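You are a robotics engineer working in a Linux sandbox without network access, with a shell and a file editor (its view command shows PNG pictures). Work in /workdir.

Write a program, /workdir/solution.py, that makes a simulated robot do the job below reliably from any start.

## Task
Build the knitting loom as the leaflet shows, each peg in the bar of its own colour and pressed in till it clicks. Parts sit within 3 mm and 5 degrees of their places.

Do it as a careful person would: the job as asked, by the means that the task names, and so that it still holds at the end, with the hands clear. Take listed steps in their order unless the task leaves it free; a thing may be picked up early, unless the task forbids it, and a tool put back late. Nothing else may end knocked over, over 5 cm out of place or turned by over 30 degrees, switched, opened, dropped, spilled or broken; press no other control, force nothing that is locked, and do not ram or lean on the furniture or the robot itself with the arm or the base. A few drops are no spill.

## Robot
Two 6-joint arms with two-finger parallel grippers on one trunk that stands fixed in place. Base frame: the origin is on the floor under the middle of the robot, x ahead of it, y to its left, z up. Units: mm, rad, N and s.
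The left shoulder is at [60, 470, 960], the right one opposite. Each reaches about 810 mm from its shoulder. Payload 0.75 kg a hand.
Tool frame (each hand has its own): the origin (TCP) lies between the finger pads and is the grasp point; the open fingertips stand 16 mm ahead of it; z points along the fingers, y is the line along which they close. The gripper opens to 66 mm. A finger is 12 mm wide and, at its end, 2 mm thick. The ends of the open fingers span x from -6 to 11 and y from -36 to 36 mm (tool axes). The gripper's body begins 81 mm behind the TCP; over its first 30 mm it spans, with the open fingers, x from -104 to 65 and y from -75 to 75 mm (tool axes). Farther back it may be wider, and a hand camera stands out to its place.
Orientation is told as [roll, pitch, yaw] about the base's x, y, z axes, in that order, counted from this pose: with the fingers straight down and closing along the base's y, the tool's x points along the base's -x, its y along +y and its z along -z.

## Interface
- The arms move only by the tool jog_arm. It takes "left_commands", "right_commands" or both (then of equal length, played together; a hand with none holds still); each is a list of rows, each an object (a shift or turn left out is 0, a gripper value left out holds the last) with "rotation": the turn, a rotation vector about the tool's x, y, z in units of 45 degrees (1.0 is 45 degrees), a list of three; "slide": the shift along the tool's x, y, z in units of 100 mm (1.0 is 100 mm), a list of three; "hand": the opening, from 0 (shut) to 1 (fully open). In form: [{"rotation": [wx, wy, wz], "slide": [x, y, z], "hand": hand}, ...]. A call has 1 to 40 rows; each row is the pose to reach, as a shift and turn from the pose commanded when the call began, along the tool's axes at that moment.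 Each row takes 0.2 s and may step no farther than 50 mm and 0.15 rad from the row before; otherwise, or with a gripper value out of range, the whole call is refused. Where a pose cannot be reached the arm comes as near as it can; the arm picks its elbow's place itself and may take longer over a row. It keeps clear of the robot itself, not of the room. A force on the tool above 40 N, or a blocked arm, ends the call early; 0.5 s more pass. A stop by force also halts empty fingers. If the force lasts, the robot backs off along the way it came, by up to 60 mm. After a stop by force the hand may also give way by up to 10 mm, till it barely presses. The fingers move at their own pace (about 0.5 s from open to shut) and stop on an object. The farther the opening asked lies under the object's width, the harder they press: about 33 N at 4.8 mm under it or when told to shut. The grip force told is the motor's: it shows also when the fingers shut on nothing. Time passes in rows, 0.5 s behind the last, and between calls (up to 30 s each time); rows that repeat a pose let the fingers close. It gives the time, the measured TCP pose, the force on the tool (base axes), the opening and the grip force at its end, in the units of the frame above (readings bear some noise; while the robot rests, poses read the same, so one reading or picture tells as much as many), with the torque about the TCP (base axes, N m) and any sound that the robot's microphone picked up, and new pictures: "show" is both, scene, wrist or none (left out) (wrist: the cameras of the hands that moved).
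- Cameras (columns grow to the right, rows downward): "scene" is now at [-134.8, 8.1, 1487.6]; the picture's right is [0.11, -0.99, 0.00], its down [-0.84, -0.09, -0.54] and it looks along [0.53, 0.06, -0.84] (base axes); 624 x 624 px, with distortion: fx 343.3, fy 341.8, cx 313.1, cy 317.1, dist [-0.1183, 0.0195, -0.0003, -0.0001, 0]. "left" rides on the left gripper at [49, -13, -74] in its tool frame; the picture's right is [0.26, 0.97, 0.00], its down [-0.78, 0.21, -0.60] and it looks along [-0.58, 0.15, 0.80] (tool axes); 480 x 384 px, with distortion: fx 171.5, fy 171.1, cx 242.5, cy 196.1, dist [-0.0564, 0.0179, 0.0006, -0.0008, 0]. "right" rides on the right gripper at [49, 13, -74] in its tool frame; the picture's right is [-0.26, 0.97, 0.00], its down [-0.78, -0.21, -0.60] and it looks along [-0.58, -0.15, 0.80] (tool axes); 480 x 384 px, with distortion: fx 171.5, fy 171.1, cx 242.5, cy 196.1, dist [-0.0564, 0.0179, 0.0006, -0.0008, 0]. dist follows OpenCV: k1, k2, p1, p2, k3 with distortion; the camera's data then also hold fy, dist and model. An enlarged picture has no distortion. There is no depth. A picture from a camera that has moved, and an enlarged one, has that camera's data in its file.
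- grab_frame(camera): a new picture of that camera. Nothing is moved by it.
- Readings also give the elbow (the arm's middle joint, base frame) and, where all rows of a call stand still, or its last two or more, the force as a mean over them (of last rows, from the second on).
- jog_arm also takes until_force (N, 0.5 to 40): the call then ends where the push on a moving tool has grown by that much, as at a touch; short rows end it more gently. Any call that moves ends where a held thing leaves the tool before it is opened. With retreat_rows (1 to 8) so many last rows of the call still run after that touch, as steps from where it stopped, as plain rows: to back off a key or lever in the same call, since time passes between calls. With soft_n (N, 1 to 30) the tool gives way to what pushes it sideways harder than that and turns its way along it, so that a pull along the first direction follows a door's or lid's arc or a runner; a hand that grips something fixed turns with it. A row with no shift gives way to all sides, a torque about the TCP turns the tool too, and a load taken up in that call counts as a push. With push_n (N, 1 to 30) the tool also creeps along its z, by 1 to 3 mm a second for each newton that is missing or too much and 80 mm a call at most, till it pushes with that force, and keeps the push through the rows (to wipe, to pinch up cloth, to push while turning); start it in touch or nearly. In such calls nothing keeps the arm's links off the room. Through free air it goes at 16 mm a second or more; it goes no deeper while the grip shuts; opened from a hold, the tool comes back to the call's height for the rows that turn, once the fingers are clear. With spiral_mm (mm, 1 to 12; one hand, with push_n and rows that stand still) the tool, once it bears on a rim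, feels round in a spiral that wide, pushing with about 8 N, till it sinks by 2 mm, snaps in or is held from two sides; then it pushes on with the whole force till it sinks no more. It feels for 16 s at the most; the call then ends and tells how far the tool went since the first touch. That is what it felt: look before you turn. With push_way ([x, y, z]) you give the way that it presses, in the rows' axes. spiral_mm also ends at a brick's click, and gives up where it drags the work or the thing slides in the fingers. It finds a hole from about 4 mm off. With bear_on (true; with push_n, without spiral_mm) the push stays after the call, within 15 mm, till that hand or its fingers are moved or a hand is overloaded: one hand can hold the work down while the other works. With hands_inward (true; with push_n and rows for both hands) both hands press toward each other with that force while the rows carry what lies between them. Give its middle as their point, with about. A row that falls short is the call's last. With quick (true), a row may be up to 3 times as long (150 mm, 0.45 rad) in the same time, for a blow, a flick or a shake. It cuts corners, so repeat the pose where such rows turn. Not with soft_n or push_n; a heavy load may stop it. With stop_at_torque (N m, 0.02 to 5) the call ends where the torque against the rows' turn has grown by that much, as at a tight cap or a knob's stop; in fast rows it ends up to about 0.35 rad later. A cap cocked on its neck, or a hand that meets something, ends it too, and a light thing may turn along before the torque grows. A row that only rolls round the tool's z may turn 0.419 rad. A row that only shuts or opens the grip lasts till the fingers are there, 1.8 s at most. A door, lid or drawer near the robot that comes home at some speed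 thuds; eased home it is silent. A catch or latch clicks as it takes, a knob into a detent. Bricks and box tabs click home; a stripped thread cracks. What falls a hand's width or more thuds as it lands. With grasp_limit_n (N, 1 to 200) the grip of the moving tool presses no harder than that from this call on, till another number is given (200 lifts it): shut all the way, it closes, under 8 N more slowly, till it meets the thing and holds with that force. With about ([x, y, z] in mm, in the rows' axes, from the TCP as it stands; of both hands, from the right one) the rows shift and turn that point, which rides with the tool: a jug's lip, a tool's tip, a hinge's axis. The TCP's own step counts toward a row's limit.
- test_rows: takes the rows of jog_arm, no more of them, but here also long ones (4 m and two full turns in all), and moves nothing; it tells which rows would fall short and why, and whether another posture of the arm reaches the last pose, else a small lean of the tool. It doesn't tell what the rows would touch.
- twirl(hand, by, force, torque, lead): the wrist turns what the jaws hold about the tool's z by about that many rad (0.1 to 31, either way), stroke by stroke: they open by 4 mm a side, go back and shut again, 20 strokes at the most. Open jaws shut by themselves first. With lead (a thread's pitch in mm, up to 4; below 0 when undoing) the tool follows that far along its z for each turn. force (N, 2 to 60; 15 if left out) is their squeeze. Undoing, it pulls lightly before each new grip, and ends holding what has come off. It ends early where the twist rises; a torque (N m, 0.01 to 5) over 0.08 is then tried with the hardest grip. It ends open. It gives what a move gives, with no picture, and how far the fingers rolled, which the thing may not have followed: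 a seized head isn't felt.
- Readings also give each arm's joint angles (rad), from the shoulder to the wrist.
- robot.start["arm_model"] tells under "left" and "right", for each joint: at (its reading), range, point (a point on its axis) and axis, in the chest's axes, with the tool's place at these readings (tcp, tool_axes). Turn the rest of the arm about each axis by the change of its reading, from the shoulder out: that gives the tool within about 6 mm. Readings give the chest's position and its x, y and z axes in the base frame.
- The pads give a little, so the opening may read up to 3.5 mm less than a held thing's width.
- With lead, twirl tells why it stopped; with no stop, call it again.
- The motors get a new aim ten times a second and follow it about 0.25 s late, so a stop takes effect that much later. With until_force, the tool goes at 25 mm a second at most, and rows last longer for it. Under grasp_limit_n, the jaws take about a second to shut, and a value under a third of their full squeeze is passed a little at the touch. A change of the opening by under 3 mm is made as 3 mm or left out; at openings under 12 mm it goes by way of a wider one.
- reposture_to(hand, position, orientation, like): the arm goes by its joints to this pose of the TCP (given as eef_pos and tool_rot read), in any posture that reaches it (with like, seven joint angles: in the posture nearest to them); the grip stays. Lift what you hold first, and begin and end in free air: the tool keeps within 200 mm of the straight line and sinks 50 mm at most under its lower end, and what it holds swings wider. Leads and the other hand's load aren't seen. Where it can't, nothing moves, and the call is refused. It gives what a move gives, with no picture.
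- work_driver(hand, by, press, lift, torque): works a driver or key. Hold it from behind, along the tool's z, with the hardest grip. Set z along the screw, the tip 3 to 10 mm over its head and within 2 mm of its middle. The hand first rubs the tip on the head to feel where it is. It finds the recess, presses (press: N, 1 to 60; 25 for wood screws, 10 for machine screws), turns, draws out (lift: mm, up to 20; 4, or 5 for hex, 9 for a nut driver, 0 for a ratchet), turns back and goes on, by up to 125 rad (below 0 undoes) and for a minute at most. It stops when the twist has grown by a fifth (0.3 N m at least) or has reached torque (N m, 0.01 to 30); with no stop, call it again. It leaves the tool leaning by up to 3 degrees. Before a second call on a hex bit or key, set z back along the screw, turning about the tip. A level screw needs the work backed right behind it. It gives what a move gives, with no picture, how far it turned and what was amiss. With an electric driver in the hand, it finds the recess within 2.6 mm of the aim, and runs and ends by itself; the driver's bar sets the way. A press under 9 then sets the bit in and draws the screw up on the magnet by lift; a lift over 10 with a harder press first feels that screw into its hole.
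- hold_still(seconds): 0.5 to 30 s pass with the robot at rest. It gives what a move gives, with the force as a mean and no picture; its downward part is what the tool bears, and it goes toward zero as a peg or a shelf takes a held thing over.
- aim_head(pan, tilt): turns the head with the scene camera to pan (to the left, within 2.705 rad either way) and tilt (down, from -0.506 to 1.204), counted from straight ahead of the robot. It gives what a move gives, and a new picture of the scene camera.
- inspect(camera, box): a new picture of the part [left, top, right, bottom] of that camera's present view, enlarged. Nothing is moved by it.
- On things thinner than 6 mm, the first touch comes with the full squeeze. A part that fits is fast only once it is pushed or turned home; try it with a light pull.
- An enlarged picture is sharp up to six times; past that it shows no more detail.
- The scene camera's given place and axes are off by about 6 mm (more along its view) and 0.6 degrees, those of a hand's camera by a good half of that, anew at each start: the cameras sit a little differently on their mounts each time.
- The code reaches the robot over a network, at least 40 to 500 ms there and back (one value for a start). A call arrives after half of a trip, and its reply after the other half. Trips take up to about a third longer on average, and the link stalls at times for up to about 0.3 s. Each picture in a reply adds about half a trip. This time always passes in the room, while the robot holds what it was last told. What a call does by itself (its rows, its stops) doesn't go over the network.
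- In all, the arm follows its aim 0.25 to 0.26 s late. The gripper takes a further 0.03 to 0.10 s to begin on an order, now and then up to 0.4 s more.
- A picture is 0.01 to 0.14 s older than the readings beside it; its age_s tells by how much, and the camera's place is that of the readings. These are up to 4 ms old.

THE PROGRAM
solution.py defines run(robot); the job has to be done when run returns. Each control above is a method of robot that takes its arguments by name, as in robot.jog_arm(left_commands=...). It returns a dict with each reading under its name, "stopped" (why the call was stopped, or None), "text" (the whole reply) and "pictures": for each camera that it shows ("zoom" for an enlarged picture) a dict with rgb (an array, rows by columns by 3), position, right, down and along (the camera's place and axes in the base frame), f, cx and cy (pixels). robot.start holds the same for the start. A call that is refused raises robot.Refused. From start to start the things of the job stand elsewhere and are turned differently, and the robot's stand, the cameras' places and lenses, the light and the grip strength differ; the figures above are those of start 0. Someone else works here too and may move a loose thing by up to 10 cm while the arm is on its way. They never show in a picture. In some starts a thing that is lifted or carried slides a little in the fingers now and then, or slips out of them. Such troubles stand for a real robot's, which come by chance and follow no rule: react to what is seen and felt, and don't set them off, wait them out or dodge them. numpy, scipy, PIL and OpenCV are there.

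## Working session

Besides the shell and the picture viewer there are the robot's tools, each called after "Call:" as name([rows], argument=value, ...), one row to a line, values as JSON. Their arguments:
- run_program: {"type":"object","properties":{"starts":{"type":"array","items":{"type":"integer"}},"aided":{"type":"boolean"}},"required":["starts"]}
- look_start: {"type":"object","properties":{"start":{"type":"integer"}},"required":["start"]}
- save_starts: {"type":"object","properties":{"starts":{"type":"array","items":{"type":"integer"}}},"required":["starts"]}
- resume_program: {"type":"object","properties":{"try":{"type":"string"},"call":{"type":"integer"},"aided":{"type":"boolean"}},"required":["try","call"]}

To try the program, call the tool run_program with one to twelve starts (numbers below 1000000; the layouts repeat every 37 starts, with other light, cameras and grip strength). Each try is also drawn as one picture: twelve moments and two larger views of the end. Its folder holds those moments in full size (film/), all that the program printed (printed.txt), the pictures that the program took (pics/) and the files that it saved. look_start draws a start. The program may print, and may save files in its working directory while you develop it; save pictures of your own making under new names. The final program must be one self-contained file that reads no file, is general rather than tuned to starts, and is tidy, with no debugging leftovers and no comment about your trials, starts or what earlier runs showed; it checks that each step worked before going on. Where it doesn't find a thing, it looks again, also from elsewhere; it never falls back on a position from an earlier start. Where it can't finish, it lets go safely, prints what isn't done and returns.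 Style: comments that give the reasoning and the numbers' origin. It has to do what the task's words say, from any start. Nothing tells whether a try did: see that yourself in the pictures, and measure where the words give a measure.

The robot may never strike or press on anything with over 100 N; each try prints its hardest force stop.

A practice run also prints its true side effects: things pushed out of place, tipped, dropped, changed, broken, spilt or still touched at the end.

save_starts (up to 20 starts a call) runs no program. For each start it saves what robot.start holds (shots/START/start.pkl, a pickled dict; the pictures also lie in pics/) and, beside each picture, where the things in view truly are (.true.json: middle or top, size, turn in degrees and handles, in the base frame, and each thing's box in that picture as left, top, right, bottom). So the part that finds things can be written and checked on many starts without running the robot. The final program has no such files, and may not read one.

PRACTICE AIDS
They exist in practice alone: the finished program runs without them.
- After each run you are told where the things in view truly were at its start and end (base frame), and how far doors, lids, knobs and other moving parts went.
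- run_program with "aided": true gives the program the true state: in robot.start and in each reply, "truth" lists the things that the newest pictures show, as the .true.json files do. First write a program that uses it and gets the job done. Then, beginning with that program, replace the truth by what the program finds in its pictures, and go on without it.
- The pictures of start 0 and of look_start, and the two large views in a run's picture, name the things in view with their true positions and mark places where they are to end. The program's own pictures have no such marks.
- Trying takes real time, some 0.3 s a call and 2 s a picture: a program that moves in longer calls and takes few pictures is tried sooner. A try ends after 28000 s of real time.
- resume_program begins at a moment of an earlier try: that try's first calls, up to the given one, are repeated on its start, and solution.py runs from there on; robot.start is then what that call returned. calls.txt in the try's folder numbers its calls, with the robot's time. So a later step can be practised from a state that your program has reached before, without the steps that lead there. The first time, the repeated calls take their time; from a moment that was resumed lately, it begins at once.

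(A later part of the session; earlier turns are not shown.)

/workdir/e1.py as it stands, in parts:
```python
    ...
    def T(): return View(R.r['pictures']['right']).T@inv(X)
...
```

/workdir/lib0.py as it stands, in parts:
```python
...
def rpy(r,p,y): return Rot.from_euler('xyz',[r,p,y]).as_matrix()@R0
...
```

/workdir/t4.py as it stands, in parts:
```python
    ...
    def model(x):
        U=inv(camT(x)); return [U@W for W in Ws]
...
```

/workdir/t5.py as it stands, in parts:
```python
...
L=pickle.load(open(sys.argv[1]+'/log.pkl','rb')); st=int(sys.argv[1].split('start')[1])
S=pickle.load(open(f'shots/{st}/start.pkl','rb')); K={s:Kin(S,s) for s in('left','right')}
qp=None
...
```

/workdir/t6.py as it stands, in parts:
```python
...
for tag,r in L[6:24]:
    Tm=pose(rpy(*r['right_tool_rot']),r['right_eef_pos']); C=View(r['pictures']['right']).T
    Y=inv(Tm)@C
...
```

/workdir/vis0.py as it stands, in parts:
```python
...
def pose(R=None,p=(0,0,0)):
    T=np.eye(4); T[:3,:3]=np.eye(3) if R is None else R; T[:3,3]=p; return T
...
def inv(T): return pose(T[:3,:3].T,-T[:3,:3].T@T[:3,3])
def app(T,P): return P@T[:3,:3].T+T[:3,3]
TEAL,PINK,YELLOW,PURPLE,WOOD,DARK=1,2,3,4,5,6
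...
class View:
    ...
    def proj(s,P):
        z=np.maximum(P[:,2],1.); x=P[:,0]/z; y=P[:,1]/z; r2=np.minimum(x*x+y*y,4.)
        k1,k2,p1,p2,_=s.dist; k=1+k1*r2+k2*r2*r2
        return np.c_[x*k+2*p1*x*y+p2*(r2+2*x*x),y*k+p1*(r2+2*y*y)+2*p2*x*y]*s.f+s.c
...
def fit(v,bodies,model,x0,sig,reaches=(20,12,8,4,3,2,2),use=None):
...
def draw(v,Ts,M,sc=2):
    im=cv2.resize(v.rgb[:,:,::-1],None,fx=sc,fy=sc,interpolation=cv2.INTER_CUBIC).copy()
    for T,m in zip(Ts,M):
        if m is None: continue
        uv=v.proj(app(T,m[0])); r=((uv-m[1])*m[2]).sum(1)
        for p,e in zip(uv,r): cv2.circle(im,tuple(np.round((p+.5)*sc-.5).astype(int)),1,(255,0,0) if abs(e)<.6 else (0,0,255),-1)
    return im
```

View /workdir/start0/pics/000_scene.png

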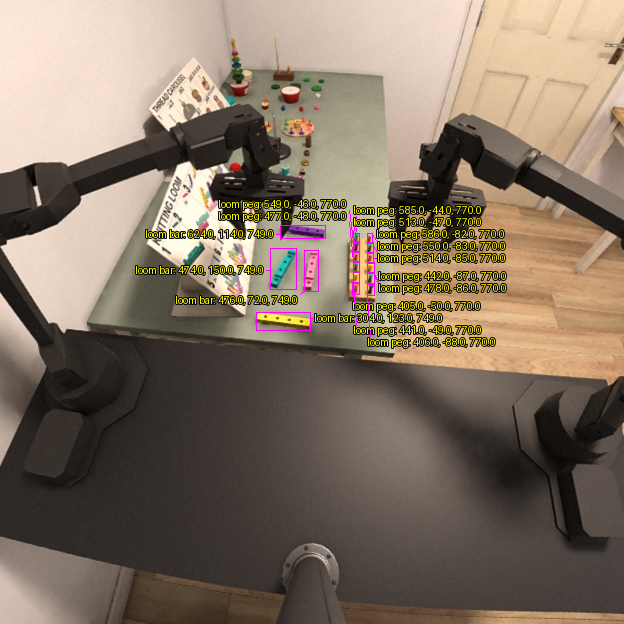

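View /workdir/start0/pics/000_left.png

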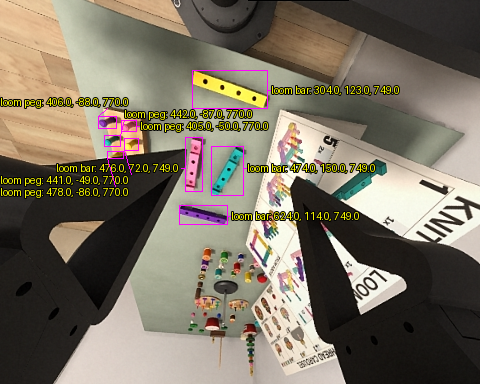

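```bash
cd /workdir && cat tab.py && python tab.py && ls shots/0 shots/0/pics && python -c "
import json
print(json.dumps(json.load(open('shots/0/pics/000_scene.true.json')))[:2500])"
```

```text
import json,glob,pickle,numpy as np,cv2,sys
for s in sorted(int(p.split('/')[1]) for p in glob.glob('shots/*')):
    th={}
    for c in ['scene','left','right']:
        for t in json.load(open(f'shots/{s}/pics/000_{c}.true.json'))['things']:
            th[(t['name'],tuple(t['centre']))]=t
    d=pickle.load(open(f'shots/{s}/start.pkl','rb'))
    bars=[t for t in th.values() if t['name']=='loom bar']
    pegs=np.array([t['centre'] for t in th.values() if t['name']=='loom peg'])
    oth=[t for t in th.values() if t['name'] not in('loom bar','loom peg')]
    print(s,' '.join(f"({t['centre'][0]:.0f},{t['centre'][1]:.0f},{t['yaw']:.0f})" for t in bars),set(tuple(t['size']) for t in bars),bars[0]['centre'][2],'pegs',len(pegs),pegs.mean(0).round(),[t['yaw'] for t in th.values() if t['name']=='loom peg'][:1],[o['name'] for o in oth],d['head pan, tilt'])
0 (474,150,-15) (476,72,-2) (304,123,87) (624,114,85) {(132.0, 20.0, 18.0)} 749.0 pegs 12 [496. -66. 770.] [92.0] [] [0.11, 1.004]
1 (419,169,27) (469,56,9) (305,89,101) (575,41,86) {(132.0, 20.0, 18.0)} 749.0 pegs 12 [424. -68. 770.] [91.0] [] [0.175, 1.066]
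2 (425,167,6) (479,81,-3) (357,63,91) (615,146,123) {(132.0, 20.0, 18.0)} 749.0 pegs 12 [505. -71. 770.] [72.0] [] [0.236, 0.782]
3 (460,190,9) (464,98,-32) (332,164,84) (611,116,85) {(132.0, 20.0, 18.0)} 749.0 pegs 12 [504. -70. 770.] [106.0] [] [0.148, 0.869]
4 (427,262,23) (404,118,2) (309,219,79) (620,193,114) {(132.0, 20.0, 18.0)} 749.0 pegs 12 [473.  36. 770.] [100.0] [] [0.099, 0.846]
5 (448,144,5) (474,37,-9) (316,83,120) (600,141,97) {(132.0, 20.0, 18.0)} 749.0 pegs 12 [466. -73. 770.] [89.0] [] [0.094, 0.922]
6 (430,179,18) (435,79,-2) (334,69,90) (552,82,85) {(132.0, 20.0, 18.0)} 749.0 pegs 12 [474. -80. 770.] [93.0] [] [0.195, 1.031]
7 (456,178,1) (489,83,-2) (306,193,105) (608,100,105) {(132.0, 20.0, 18.0)} 749.0 pegs 12 [439. -60. 770.] [99.0] [] [0.218, 0.909]
8 (452,133,-17) (438,44,15) (338,167,101) (621,86,116) {(132.0, 20.0, 18.0)} 749.0 pegs 12 [456. -62. 770.] [83.0] [] [0.344, 0.759]
9 (428,169,-4) (441,68,-19) (303,186,86) (572,166,58) {(132.0, 20.0, 18.0)} 749.0 pegs 12 [467. -44. 770.] [85.0] [] [0.154, 0.885]
10 (451,160,-23) (443,66,22) (325,88,113) (557,88,104) {(132.0, 20.0, 18.0)} 749.0 pegs 12 [391. -50. 770.] [85.0] [] [0.195, 0.852]
11 (432,172,-6) (484,72,28) (368,65,72) (603,138,107) {(132.0, 20.0, 18.0)} 749.0 pegs 12 [410. -56. 770.] [88.0] [] [-0.065, 0.887]
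12 (462,144,1) (433,75,26) (326,46,76) (617,112,114) {(132.0, 20.0, 18.0)} 749.0 pegs 9 [476. -62. 770.] [79.0] ['loom leaflet', 'peg holder'] [0.288, 0.822]
13 (434,193,9) (483,81,5) (285,74,95) (590,66,101) {(132.0, 20.0, 18.0)} 749.0 pegs 12 [478. -99. 770.] [92.0] [] [0.211, 1.033]
14 (466,155,-22) (483,83,-1) (325,43,117) (589,62,79) {(132.0, 20.0, 18.0)} 749.0 pegs 12 [427. -92. 770.] [96.0] [] [-0.019, 0.831]
15 (415,161,-6) (414,-6,-16) (300,92,106) (589,75,62) {(132.0, 20.0, 18.0)} 749.0 pegs 12 [425. -84. 770.] [90.0] [] [0.222, 1.018]
16 (429,170,10) (454,94,-15) (333,23,64) (610,101,91) {(132.0, 20.0, 18.0)} 749.0 pegs 12 [438. -94. 770.] [92.0] [] [0.223, 0.997]
17 (486,156,30) (483,61,-7) (304,40,73) (629,116,65) {(132.0, 20.0, 18.0)} 749.0 pegs 12 [514. -71. 770.] [103.0] [] [-0.086, 1.03]
18 (427,173,-25) (411,60,-34) (297,96,89) (601,126,76) {(132.0, 20.0, 18.0)} 749.0 pegs 9 [470. -77. 770.] [89.0] ['loom leaflet', 'peg holder'] [-0.129, 0.724]
19 (442,201,0) (430,87,16) (305,77,101) (624,86,106) {(132.0, 20.0, 18.0)} 749.0 pegs 12 [464. -87. 770.] [93.0] [] [-0.211, 1.018]
shots/0:
pics
start.pkl

shots/0/pics:
000_left.json
000_left.png
000_left.true.json
000_right.json
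000_right.png
000_right.true.json
000_scene.json
000_scene.png
000_scene.true.json
{"time_s": 0.0, "things": [{"name": "loom bar", "centre": [474.0, 150.0, 749.0], "size": [132.0, 20.0, 18.0], "yaw": -15.0, "tilt": 0, "foot_top_z": [740.0, 758.0], "box": [270, 248, 296, 289]}, {"name": "loom bar", "centre": [476.0, 72.0, 749.0], "size": [132.0, 20.0, 18.0], "yaw": -2.0, "tilt": 0, "foot_top_z": [740.0, 758.0], "box": [304, 250, 318, 291]}, {"name": "loom bar", "centre": [304.0, 123.0, 749.0], "size": [132.0, 20.0, 18.0], "yaw": 87.0, "tilt": 0, "foot_top_z": [740.0, 758.0], "box": [256, 312, 310, 330]}, {"name": "loom bar", "centre": [624.0, 114.0, 749.0], "size": [132.0, 20.0, 18.0], "yaw": 85.0, "tilt": 0, "foot_top_z": [740.0, 758.0], "box": [280, 225, 325, 238]}, {"name": "loom peg", "centre": [442.0, -87.0, 770.0], "size": [13.0, 13.0, 48.0], "yaw": 92.0, "tilt": 0, "foot_top_z": [746.0, 793.0], "box": [367, 272, 374, 284]}, {"name": "loom peg", "centre": [550.0, -83.0, 770.0], "size": [13.0, 13.0, 48.0], "yaw": 92.0, "tilt": 0, "foot_top_z": [746.0, 793.0], "box": [367, 242, 373, 253]}, {"name": "loom peg", "centre": [405.0, -50.0, 770.0], "size": [13.0, 13.0, 48.0], "yaw": 92.0, "tilt": 0, "foot_top_z": [746.0, 793.0], "box": [352, 282, 359, 294]}, {"name": "loom peg", "centre": [513.0, -47.0, 770.0], "size": [13.0, 13.0, 48.0], "yaw": 92.0, "tilt": 0, "foot_top_z": [746.0, 793.0], "box": [353, 251, 359, 262]}, {"name": "loom peg", "centre": [477.0, -48.0, 770.0], "size": [13.0, 13.0, 48.0], "yaw": 92.0, "tilt": 0, "foot_top_z": [746.0, 793.0], "box": [353, 261, 359, 272]}, {"name": "loom peg", "centre": [585.0, -44.0, 770.0], "size": [13.0, 13.0, 48.0], "yaw": 92.0, "tilt": 0, "foot_top_z": [746.0, 793.0], "box": [353, 233, 359, 242]}, {"name": "loom peg", "centre":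 [514.0, -85.0, 770.0], "size": [13.0, 13.0, 48.0], "yaw": 92.0, "tilt": 0, "foot_top_z": [746.0, 793.0], "box": [367, 252, 373, 263]}, {"name": "loom peg", "centre": [586.0, -82.0, 770.0], "size": [13.0, 13.0, 48.0], "yaw": 92.0, "tilt": 0, "foot_top_z": [746.0, 793.0], "box": [367, 233, 372, 243]}, {"name": "loom peg", "centre": [441.0, -49.0, 770.0], "size": [13.0, 13.0, 48.0], "yaw": 92.0, "tilt": 0, "foot_top_z": [746.0, 793.0], "box": [353, 271, 359, 283]}, {"name": "loom peg", "centre": [478.0, -86.0, 770.0], "size": [13.0, 13.0, 48.0], "yaw": 92.0, "tilt": 0, "foot_top_z": [746.0, 793.0], "box": [367, 262, 374, 273]}, {"name": "loom peg", "centre": [549.0, -46.0, 770.0], "size": [13.0, 13.0, 48.0], "yaw": 92.0, "tilt": 0, "foot_top_z": [746.0, 793.0], "box": [3
```

```bash
cd /workdir && cat e1.py | head -60; python - <<'E'
import pickle,cv2,numpy as np
L=pickle.load(open('runs/007_start0/log.pkl','rb'))
for i,l in enumerate(L):
    r=l[-1] if isinstance(l,(tuple,list)) else l
    print(i,type(l),[x for x in l[:-1]] if isinstance(l,(tuple,list)) else '',list(r['pictures']),r.get('left_width'),r.get('right_width'))
E
```

```text
LOG=[]
def run(robot):
    R=Arm(robot,'right'); R.quiet=1; k=Kin(robot.start,'right')
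    X=inv(pose(R.mR,R.mp))@View(robot.start['pictures']['right']).T
    R.move([360,-60,900],rpy(0,-0.6,0.95))
    r=R.move([380,20,830],rpy(0,-0.6,0.95),show='wrist')
    def T(): return View(R.r['pictures']['right']).T@inv(X)
    q=k.ik(T(),np.array(R.r['right_joint angles'])[J6])
    U,J=k.fk(q,True); tang=J[:3,0]/np.linalg.norm(J[:3,0]); el=J[:3,2]-J[:3,4]; el/=np.linalg.norm(el)
    def step(d,tag):
        nonlocal q
        r=robot.jog_arm(right_commands=[{'slide':list(R.R.T@d/100)}],show='wrist'); R.p=R.p+d; R.take(r); q=k.ik(T(),q)
        LOG.append((k.ik(pose(R.R,R.p),q),q,tag,R.mp,R.mR,r['right_joint angles']))
    for i in range(3): step(np.zeros(3),'0')
    for s in [1]*8+[-1]*10: step(tang*.5*s,'t%+d'%s)
    for s in [1]*9+[-1]*13: step(el*.6*s,'e%+d'%s)
    for i in range(3): step(np.zeros(3),'0')
    pickle.dump(LOG,open('log.pkl','wb'))
0 <class 'tuple'> ['start'] ['scene', 'right', 'left'] 66.0 66.0
1 <class 'tuple'> ['L'] ['left'] 66.0 66.0
2 <class 'tuple'> ['L'] ['left'] 66.0 66.0
3 <class 'tuple'> ['Lz'] ['zoom'] 66.0 66.0
4 <class 'tuple'> ['L'] ['left'] 66.0 66.0
5 <class 'tuple'> ['Lz'] ['zoom'] 66.0 66.0
6 <class 'tuple'> ['L'] ['left'] 66.0 66.0
7 <class 'tuple'> ['Lz'] ['zoom'] 66.0 66.0
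8 <class 'tuple'> ['L'] ['left'] 19.9 66.0
9 <class 'tuple'> ['L'] ['left'] 0.0 66.0
10 <class 'tuple'> ['Lz'] ['zoom'] 0.0 66.0
11 <class 'tuple'> ['L'] ['left'] 66.0 66.0
12 <class 'tuple'> ['Lz'] ['zoom'] 66.0 66.0
13 <class 'tuple'> ['R'] ['right'] 66.0 66.0
14 <class 'tuple'> ['R'] ['right'] 66.0 66.0
15 <class 'tuple'> ['Rz'] ['zoom'] 66.0 66.0
16 <class 'tuple'> ['Rz'] ['zoom'] 66.0 66.0
17 <class 'tuple'> ['R'] ['right'] 66.0 66.0
18 <class 'tuple'> ['Rz'] ['zoom'] 66.0 66.0
19 <class 'tuple'> ['R'] ['right'] 66.0 66.0
20 <class 'tuple'> ['Rz'] ['zoom'] 66.0 66.0
21 <class 'tuple'> ['R'] ['right'] 66.0 0.0
22 <class 'tuple'> ['Rz'] ['zoom'] 66.0 0.0
```

```bash
cd /workdir && python - <<'E'
import pickle,cv2,numpy as np
L=pickle.load(open('runs/007_start0/log.pkl','rb'))
ims=[]
for i in (6,8,9,19,21,22):
    p=list(L[i][1]['pictures'].values())[0]; im=p['rgb'][:,:,::-1].copy()
    im=(255*(im/255.)**0.6).astype(np.uint8)
    ims.append(im)
cv2.imwrite('m.png',np.vstack([np.hstack(ims[:3]),np.hstack(ims[3:])]))
E
```

```text
(no output)
```

View /workdir/m.png

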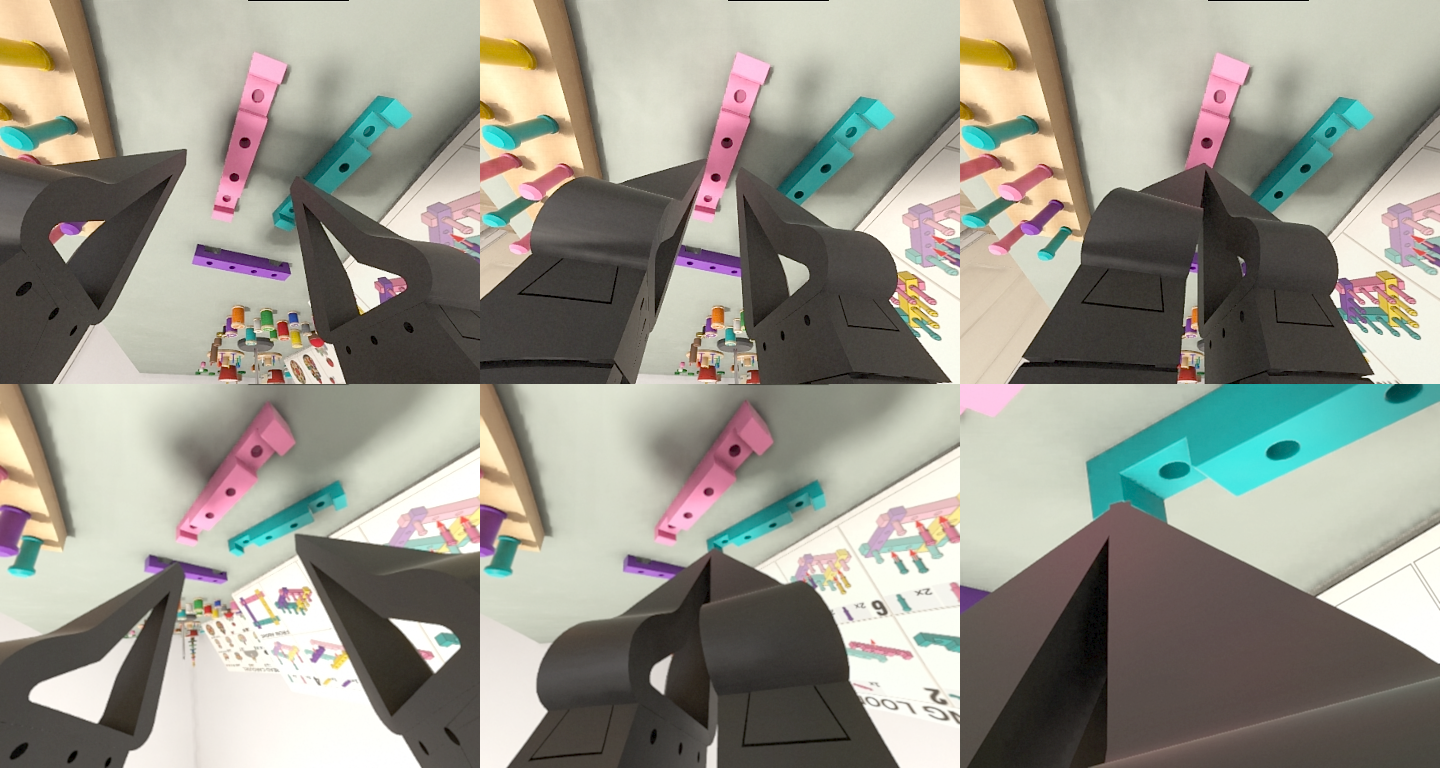

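```bash
cd /workdir && cat > t8.py <<'E'
from kin0 import *
from vis0 import *
import pickle
np.set_printoptions(suppress=True,precision=2,linewidth=170)
class Fingers:
    colour=DARK
    def __init__(s,p,w=66):
        x0,x1,a,b,th,dx,dy=p; E=[]; z=16
        for sg in(-1,1):
            m=np.array([1,sg,1.]); Y=w/2
            for P,Q,o in(((x0,Y,z),(x1,Y,z),(0,-1,1)),((x0,Y,z),(x0-a*20,Y+b*20,z-20),(0,-1,0)),((x1,Y+th,z),(x1+dx*20,Y+th+dy*20,z-20),(1,0,1))):
                P=np.array(P)*m;Q=np.array(Q)*m
                for t in np.linspace(.12,.88,12): E.append(np.r_[P+(Q-P)*t,(Q-P)/np.linalg.norm(Q-P),o*m])
        s.E=np.array(E)
    def hit(s,e,P): return np.zeros(len(P),bool)
    def edges(s,e): return s.E[:,:3],s.E[:,3:6],s.E[:,6:],np.zeros(len(s.E),bool)
p=np.array([-1,8,.22,0,2.4,.21,.41]); n=len(p)
D=[]
for st in range(20):
    S=pickle.load(open(f'shots/{st}/start.pkl','rb'))
    for side in('left','right'):
        v=View(S['pictures'][side]); X=inv(v.T)@pose(rpy(*S[side+'_tool_rot']),S[side+'_eef_pos']); D.append([v,X,np.zeros(3),66])
for it in range(8):
    F=Fingers(p); Hs=np.zeros((n,n));g=np.zeros(n); R=[];ims=[]
    for d in D:
        v,X,h,w=d; model=lambda h:[X@pose(None,h)]
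        h,res,M,sd=fit(v,[F],model,np.zeros(3),[5,5,5],(14,10,6,4,3,2)); d[2]=h; R.append((len(res),np.median(abs(res))))
        m=M[0]; idx=[np.argmin(((F.E[:,:3]-q)**2).sum(1)) for q in m[0]]
        f=lambda p,h:((v.proj(app(model(h)[0],Fingers(p).E[idx,:3]))-m[1])*m[2]).sum(1)
        r=f(p,h); Jp=np.array([(f(p+e*1e-3,h)-r)*1e3 for e in np.eye(n)]).T; Jh=np.array([(f(p,h+e*1e-3)-r)*1e3 for e in np.eye(3)]).T
        ww=1/(1+(r/(1.5 if it<3 else .4))**2); A=np.linalg.inv(Jh.T@(Jh*ww[:,None])+np.eye(3)*.04); B=Jp.T@(Jh*ww[:,None])
        Hs+=Jp.T@(Jp*ww[:,None])-B@A@B.T; g+=Jp.T@(ww*r)-B@A@(Jh.T@(ww*r)+.04*h)
        ims.append(draw(v,model(h),M,2)[260:480,280:680])
    p=p-np.linalg.solve(Hs+np.diag([.1,.1,1,1,.1,1,1]),g); H=np.array([d[2] for d in D]); print(p,np.mean(R,0),H[::2].mean(0),H[1::2].mean(0),H.std(0))
print(np.c_[H,R][:8], np.min(R,0), np.max(R,0))
L=pickle.load(open('runs/007_start0/log.pkl','rb'))
for i in (0,1,2,4,6,8,11,13,14,17,19):
    S=L[i][1]
    for side in('left','right'):
        if side not in S['pictures']: continue
        v=View(S['pictures'][side]); X=inv(v.T)@pose(rpy(*S[side+'_tool_rot']),S[side+'_eef_pos'])
        h,res,M,sd=fit(v,[Fingers(p,S[side+'_width'])],lambda h:[X@pose(None,h)],np.zeros(3),[5,5,5],(14,10,6,4,3,2)); print(i,side,S[side+'_width'],h,len(res),np.median(abs(res)).round(2))
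print(inv(X).round(3))
cv2.imwrite('m.png',np.vstack([np.hstack(ims[:3]),np.hstack(ims[3:6])]))
E
python t8.py
```

```text
[-1.71  7.61  0.34  0.08  3.53  0.21  0.39] [70.55  0.24] [-1.18  0.64  1.92] [ 0.84 -0.74  0.12] [3.01 2.33 3.74]
[-1.77  7.55  0.37  0.11  3.57  0.21  0.39] [70.9   0.15] [-1.04  0.74  1.77] [ 1.   -0.87  0.01] [3.06 2.38 3.87]
[-1.78  7.53  0.38  0.11  3.59  0.21  0.39] [70.83  0.14] [-1.02  0.79  1.84] [ 1.02 -0.91  0.1 ] [3.07 2.4  3.89]
[-1.77  7.56  0.38  0.11  3.51  0.21  0.4 ] [70.83  0.14] [-1.01  0.79  1.85] [ 1.02 -0.92  0.1 ] [3.07 2.41 3.9 ]
[-1.77  7.58  0.37  0.11  3.47  0.21  0.4 ] [70.85  0.14] [-1.02  0.79  1.84] [ 1.02 -0.92  0.1 ] [3.07 2.41 3.9 ]
[-1.77  7.58  0.37  0.11  3.44  0.21  0.4 ] [70.83  0.14] [-1.02  0.79  1.84] [ 1.02 -0.92  0.1 ] [3.07 2.4  3.89]
[-1.77  7.59  0.37  0.11  3.44  0.21  0.41] [70.83  0.14] [-1.02  0.79  1.84] [ 1.02 -0.91  0.1 ] [3.07 2.41 3.9 ]
[-1.77  7.59  0.37  0.11  3.42  0.21  0.41] [70.85  0.14] [-1.02  0.79  1.84] [ 1.02 -0.92  0.1 ] [3.07 2.4  3.9 ]
[[-2.44 -0.17  2.06 69.    0.12]
 [ 1.81 -3.65 -5.17 72.    0.21]
 [-0.29  2.93  2.83 71.    0.11]
 [ 2.5  -0.56 -0.37 71.    0.07]
 [-3.44 -0.14  4.25 72.    0.1 ]
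 [ 1.47 -0.42  0.56 72.    0.09]
 [-1.54  5.07  2.89 72.    0.13]
 [ 4.38 -2.92 -0.65 72.    0.07]] [62.    0.07] [72.    0.35]
0 left 66.0 [-2.44 -0.17  2.06] 69 0.12
0 right 66.0 [ 1.81 -3.64 -5.18] 72 0.19
1 left 66.0 [-2.9  -0.75  2.59] 72 0.17
2 left 66.0 [-1.54 -0.03  2.22] 64 0.07
4 left 66.0 [-1.41 -0.22  2.66] 71 0.14
6 left 66.0 [-2.21 -0.5   1.89] 59 0.13
8 left 19.9 [-2.74 -0.45  2.72] 49 0.11
11 left 66.0 [-0.62 -1.03 -0.05] 41 0.05
13 right 66.0 [ 2.31 -3.57 -4.83] 72 0.16
14 right 66.0 [ 1.93 -3.96 -4.76] 71 0.19
17 right 66.0 [ 1.82 -3.7  -4.6 ] 68 0.2
19 right 66.0 [ 1.73 -3.98 -5.68] 69 0.18
[[ -0.26  -0.78  -0.57  48.49]
 [  0.97  -0.2   -0.15  11.93]
 [  0.    -0.59   0.8  -74.62]
 [  0.     0.     0.     1.  ]]
```

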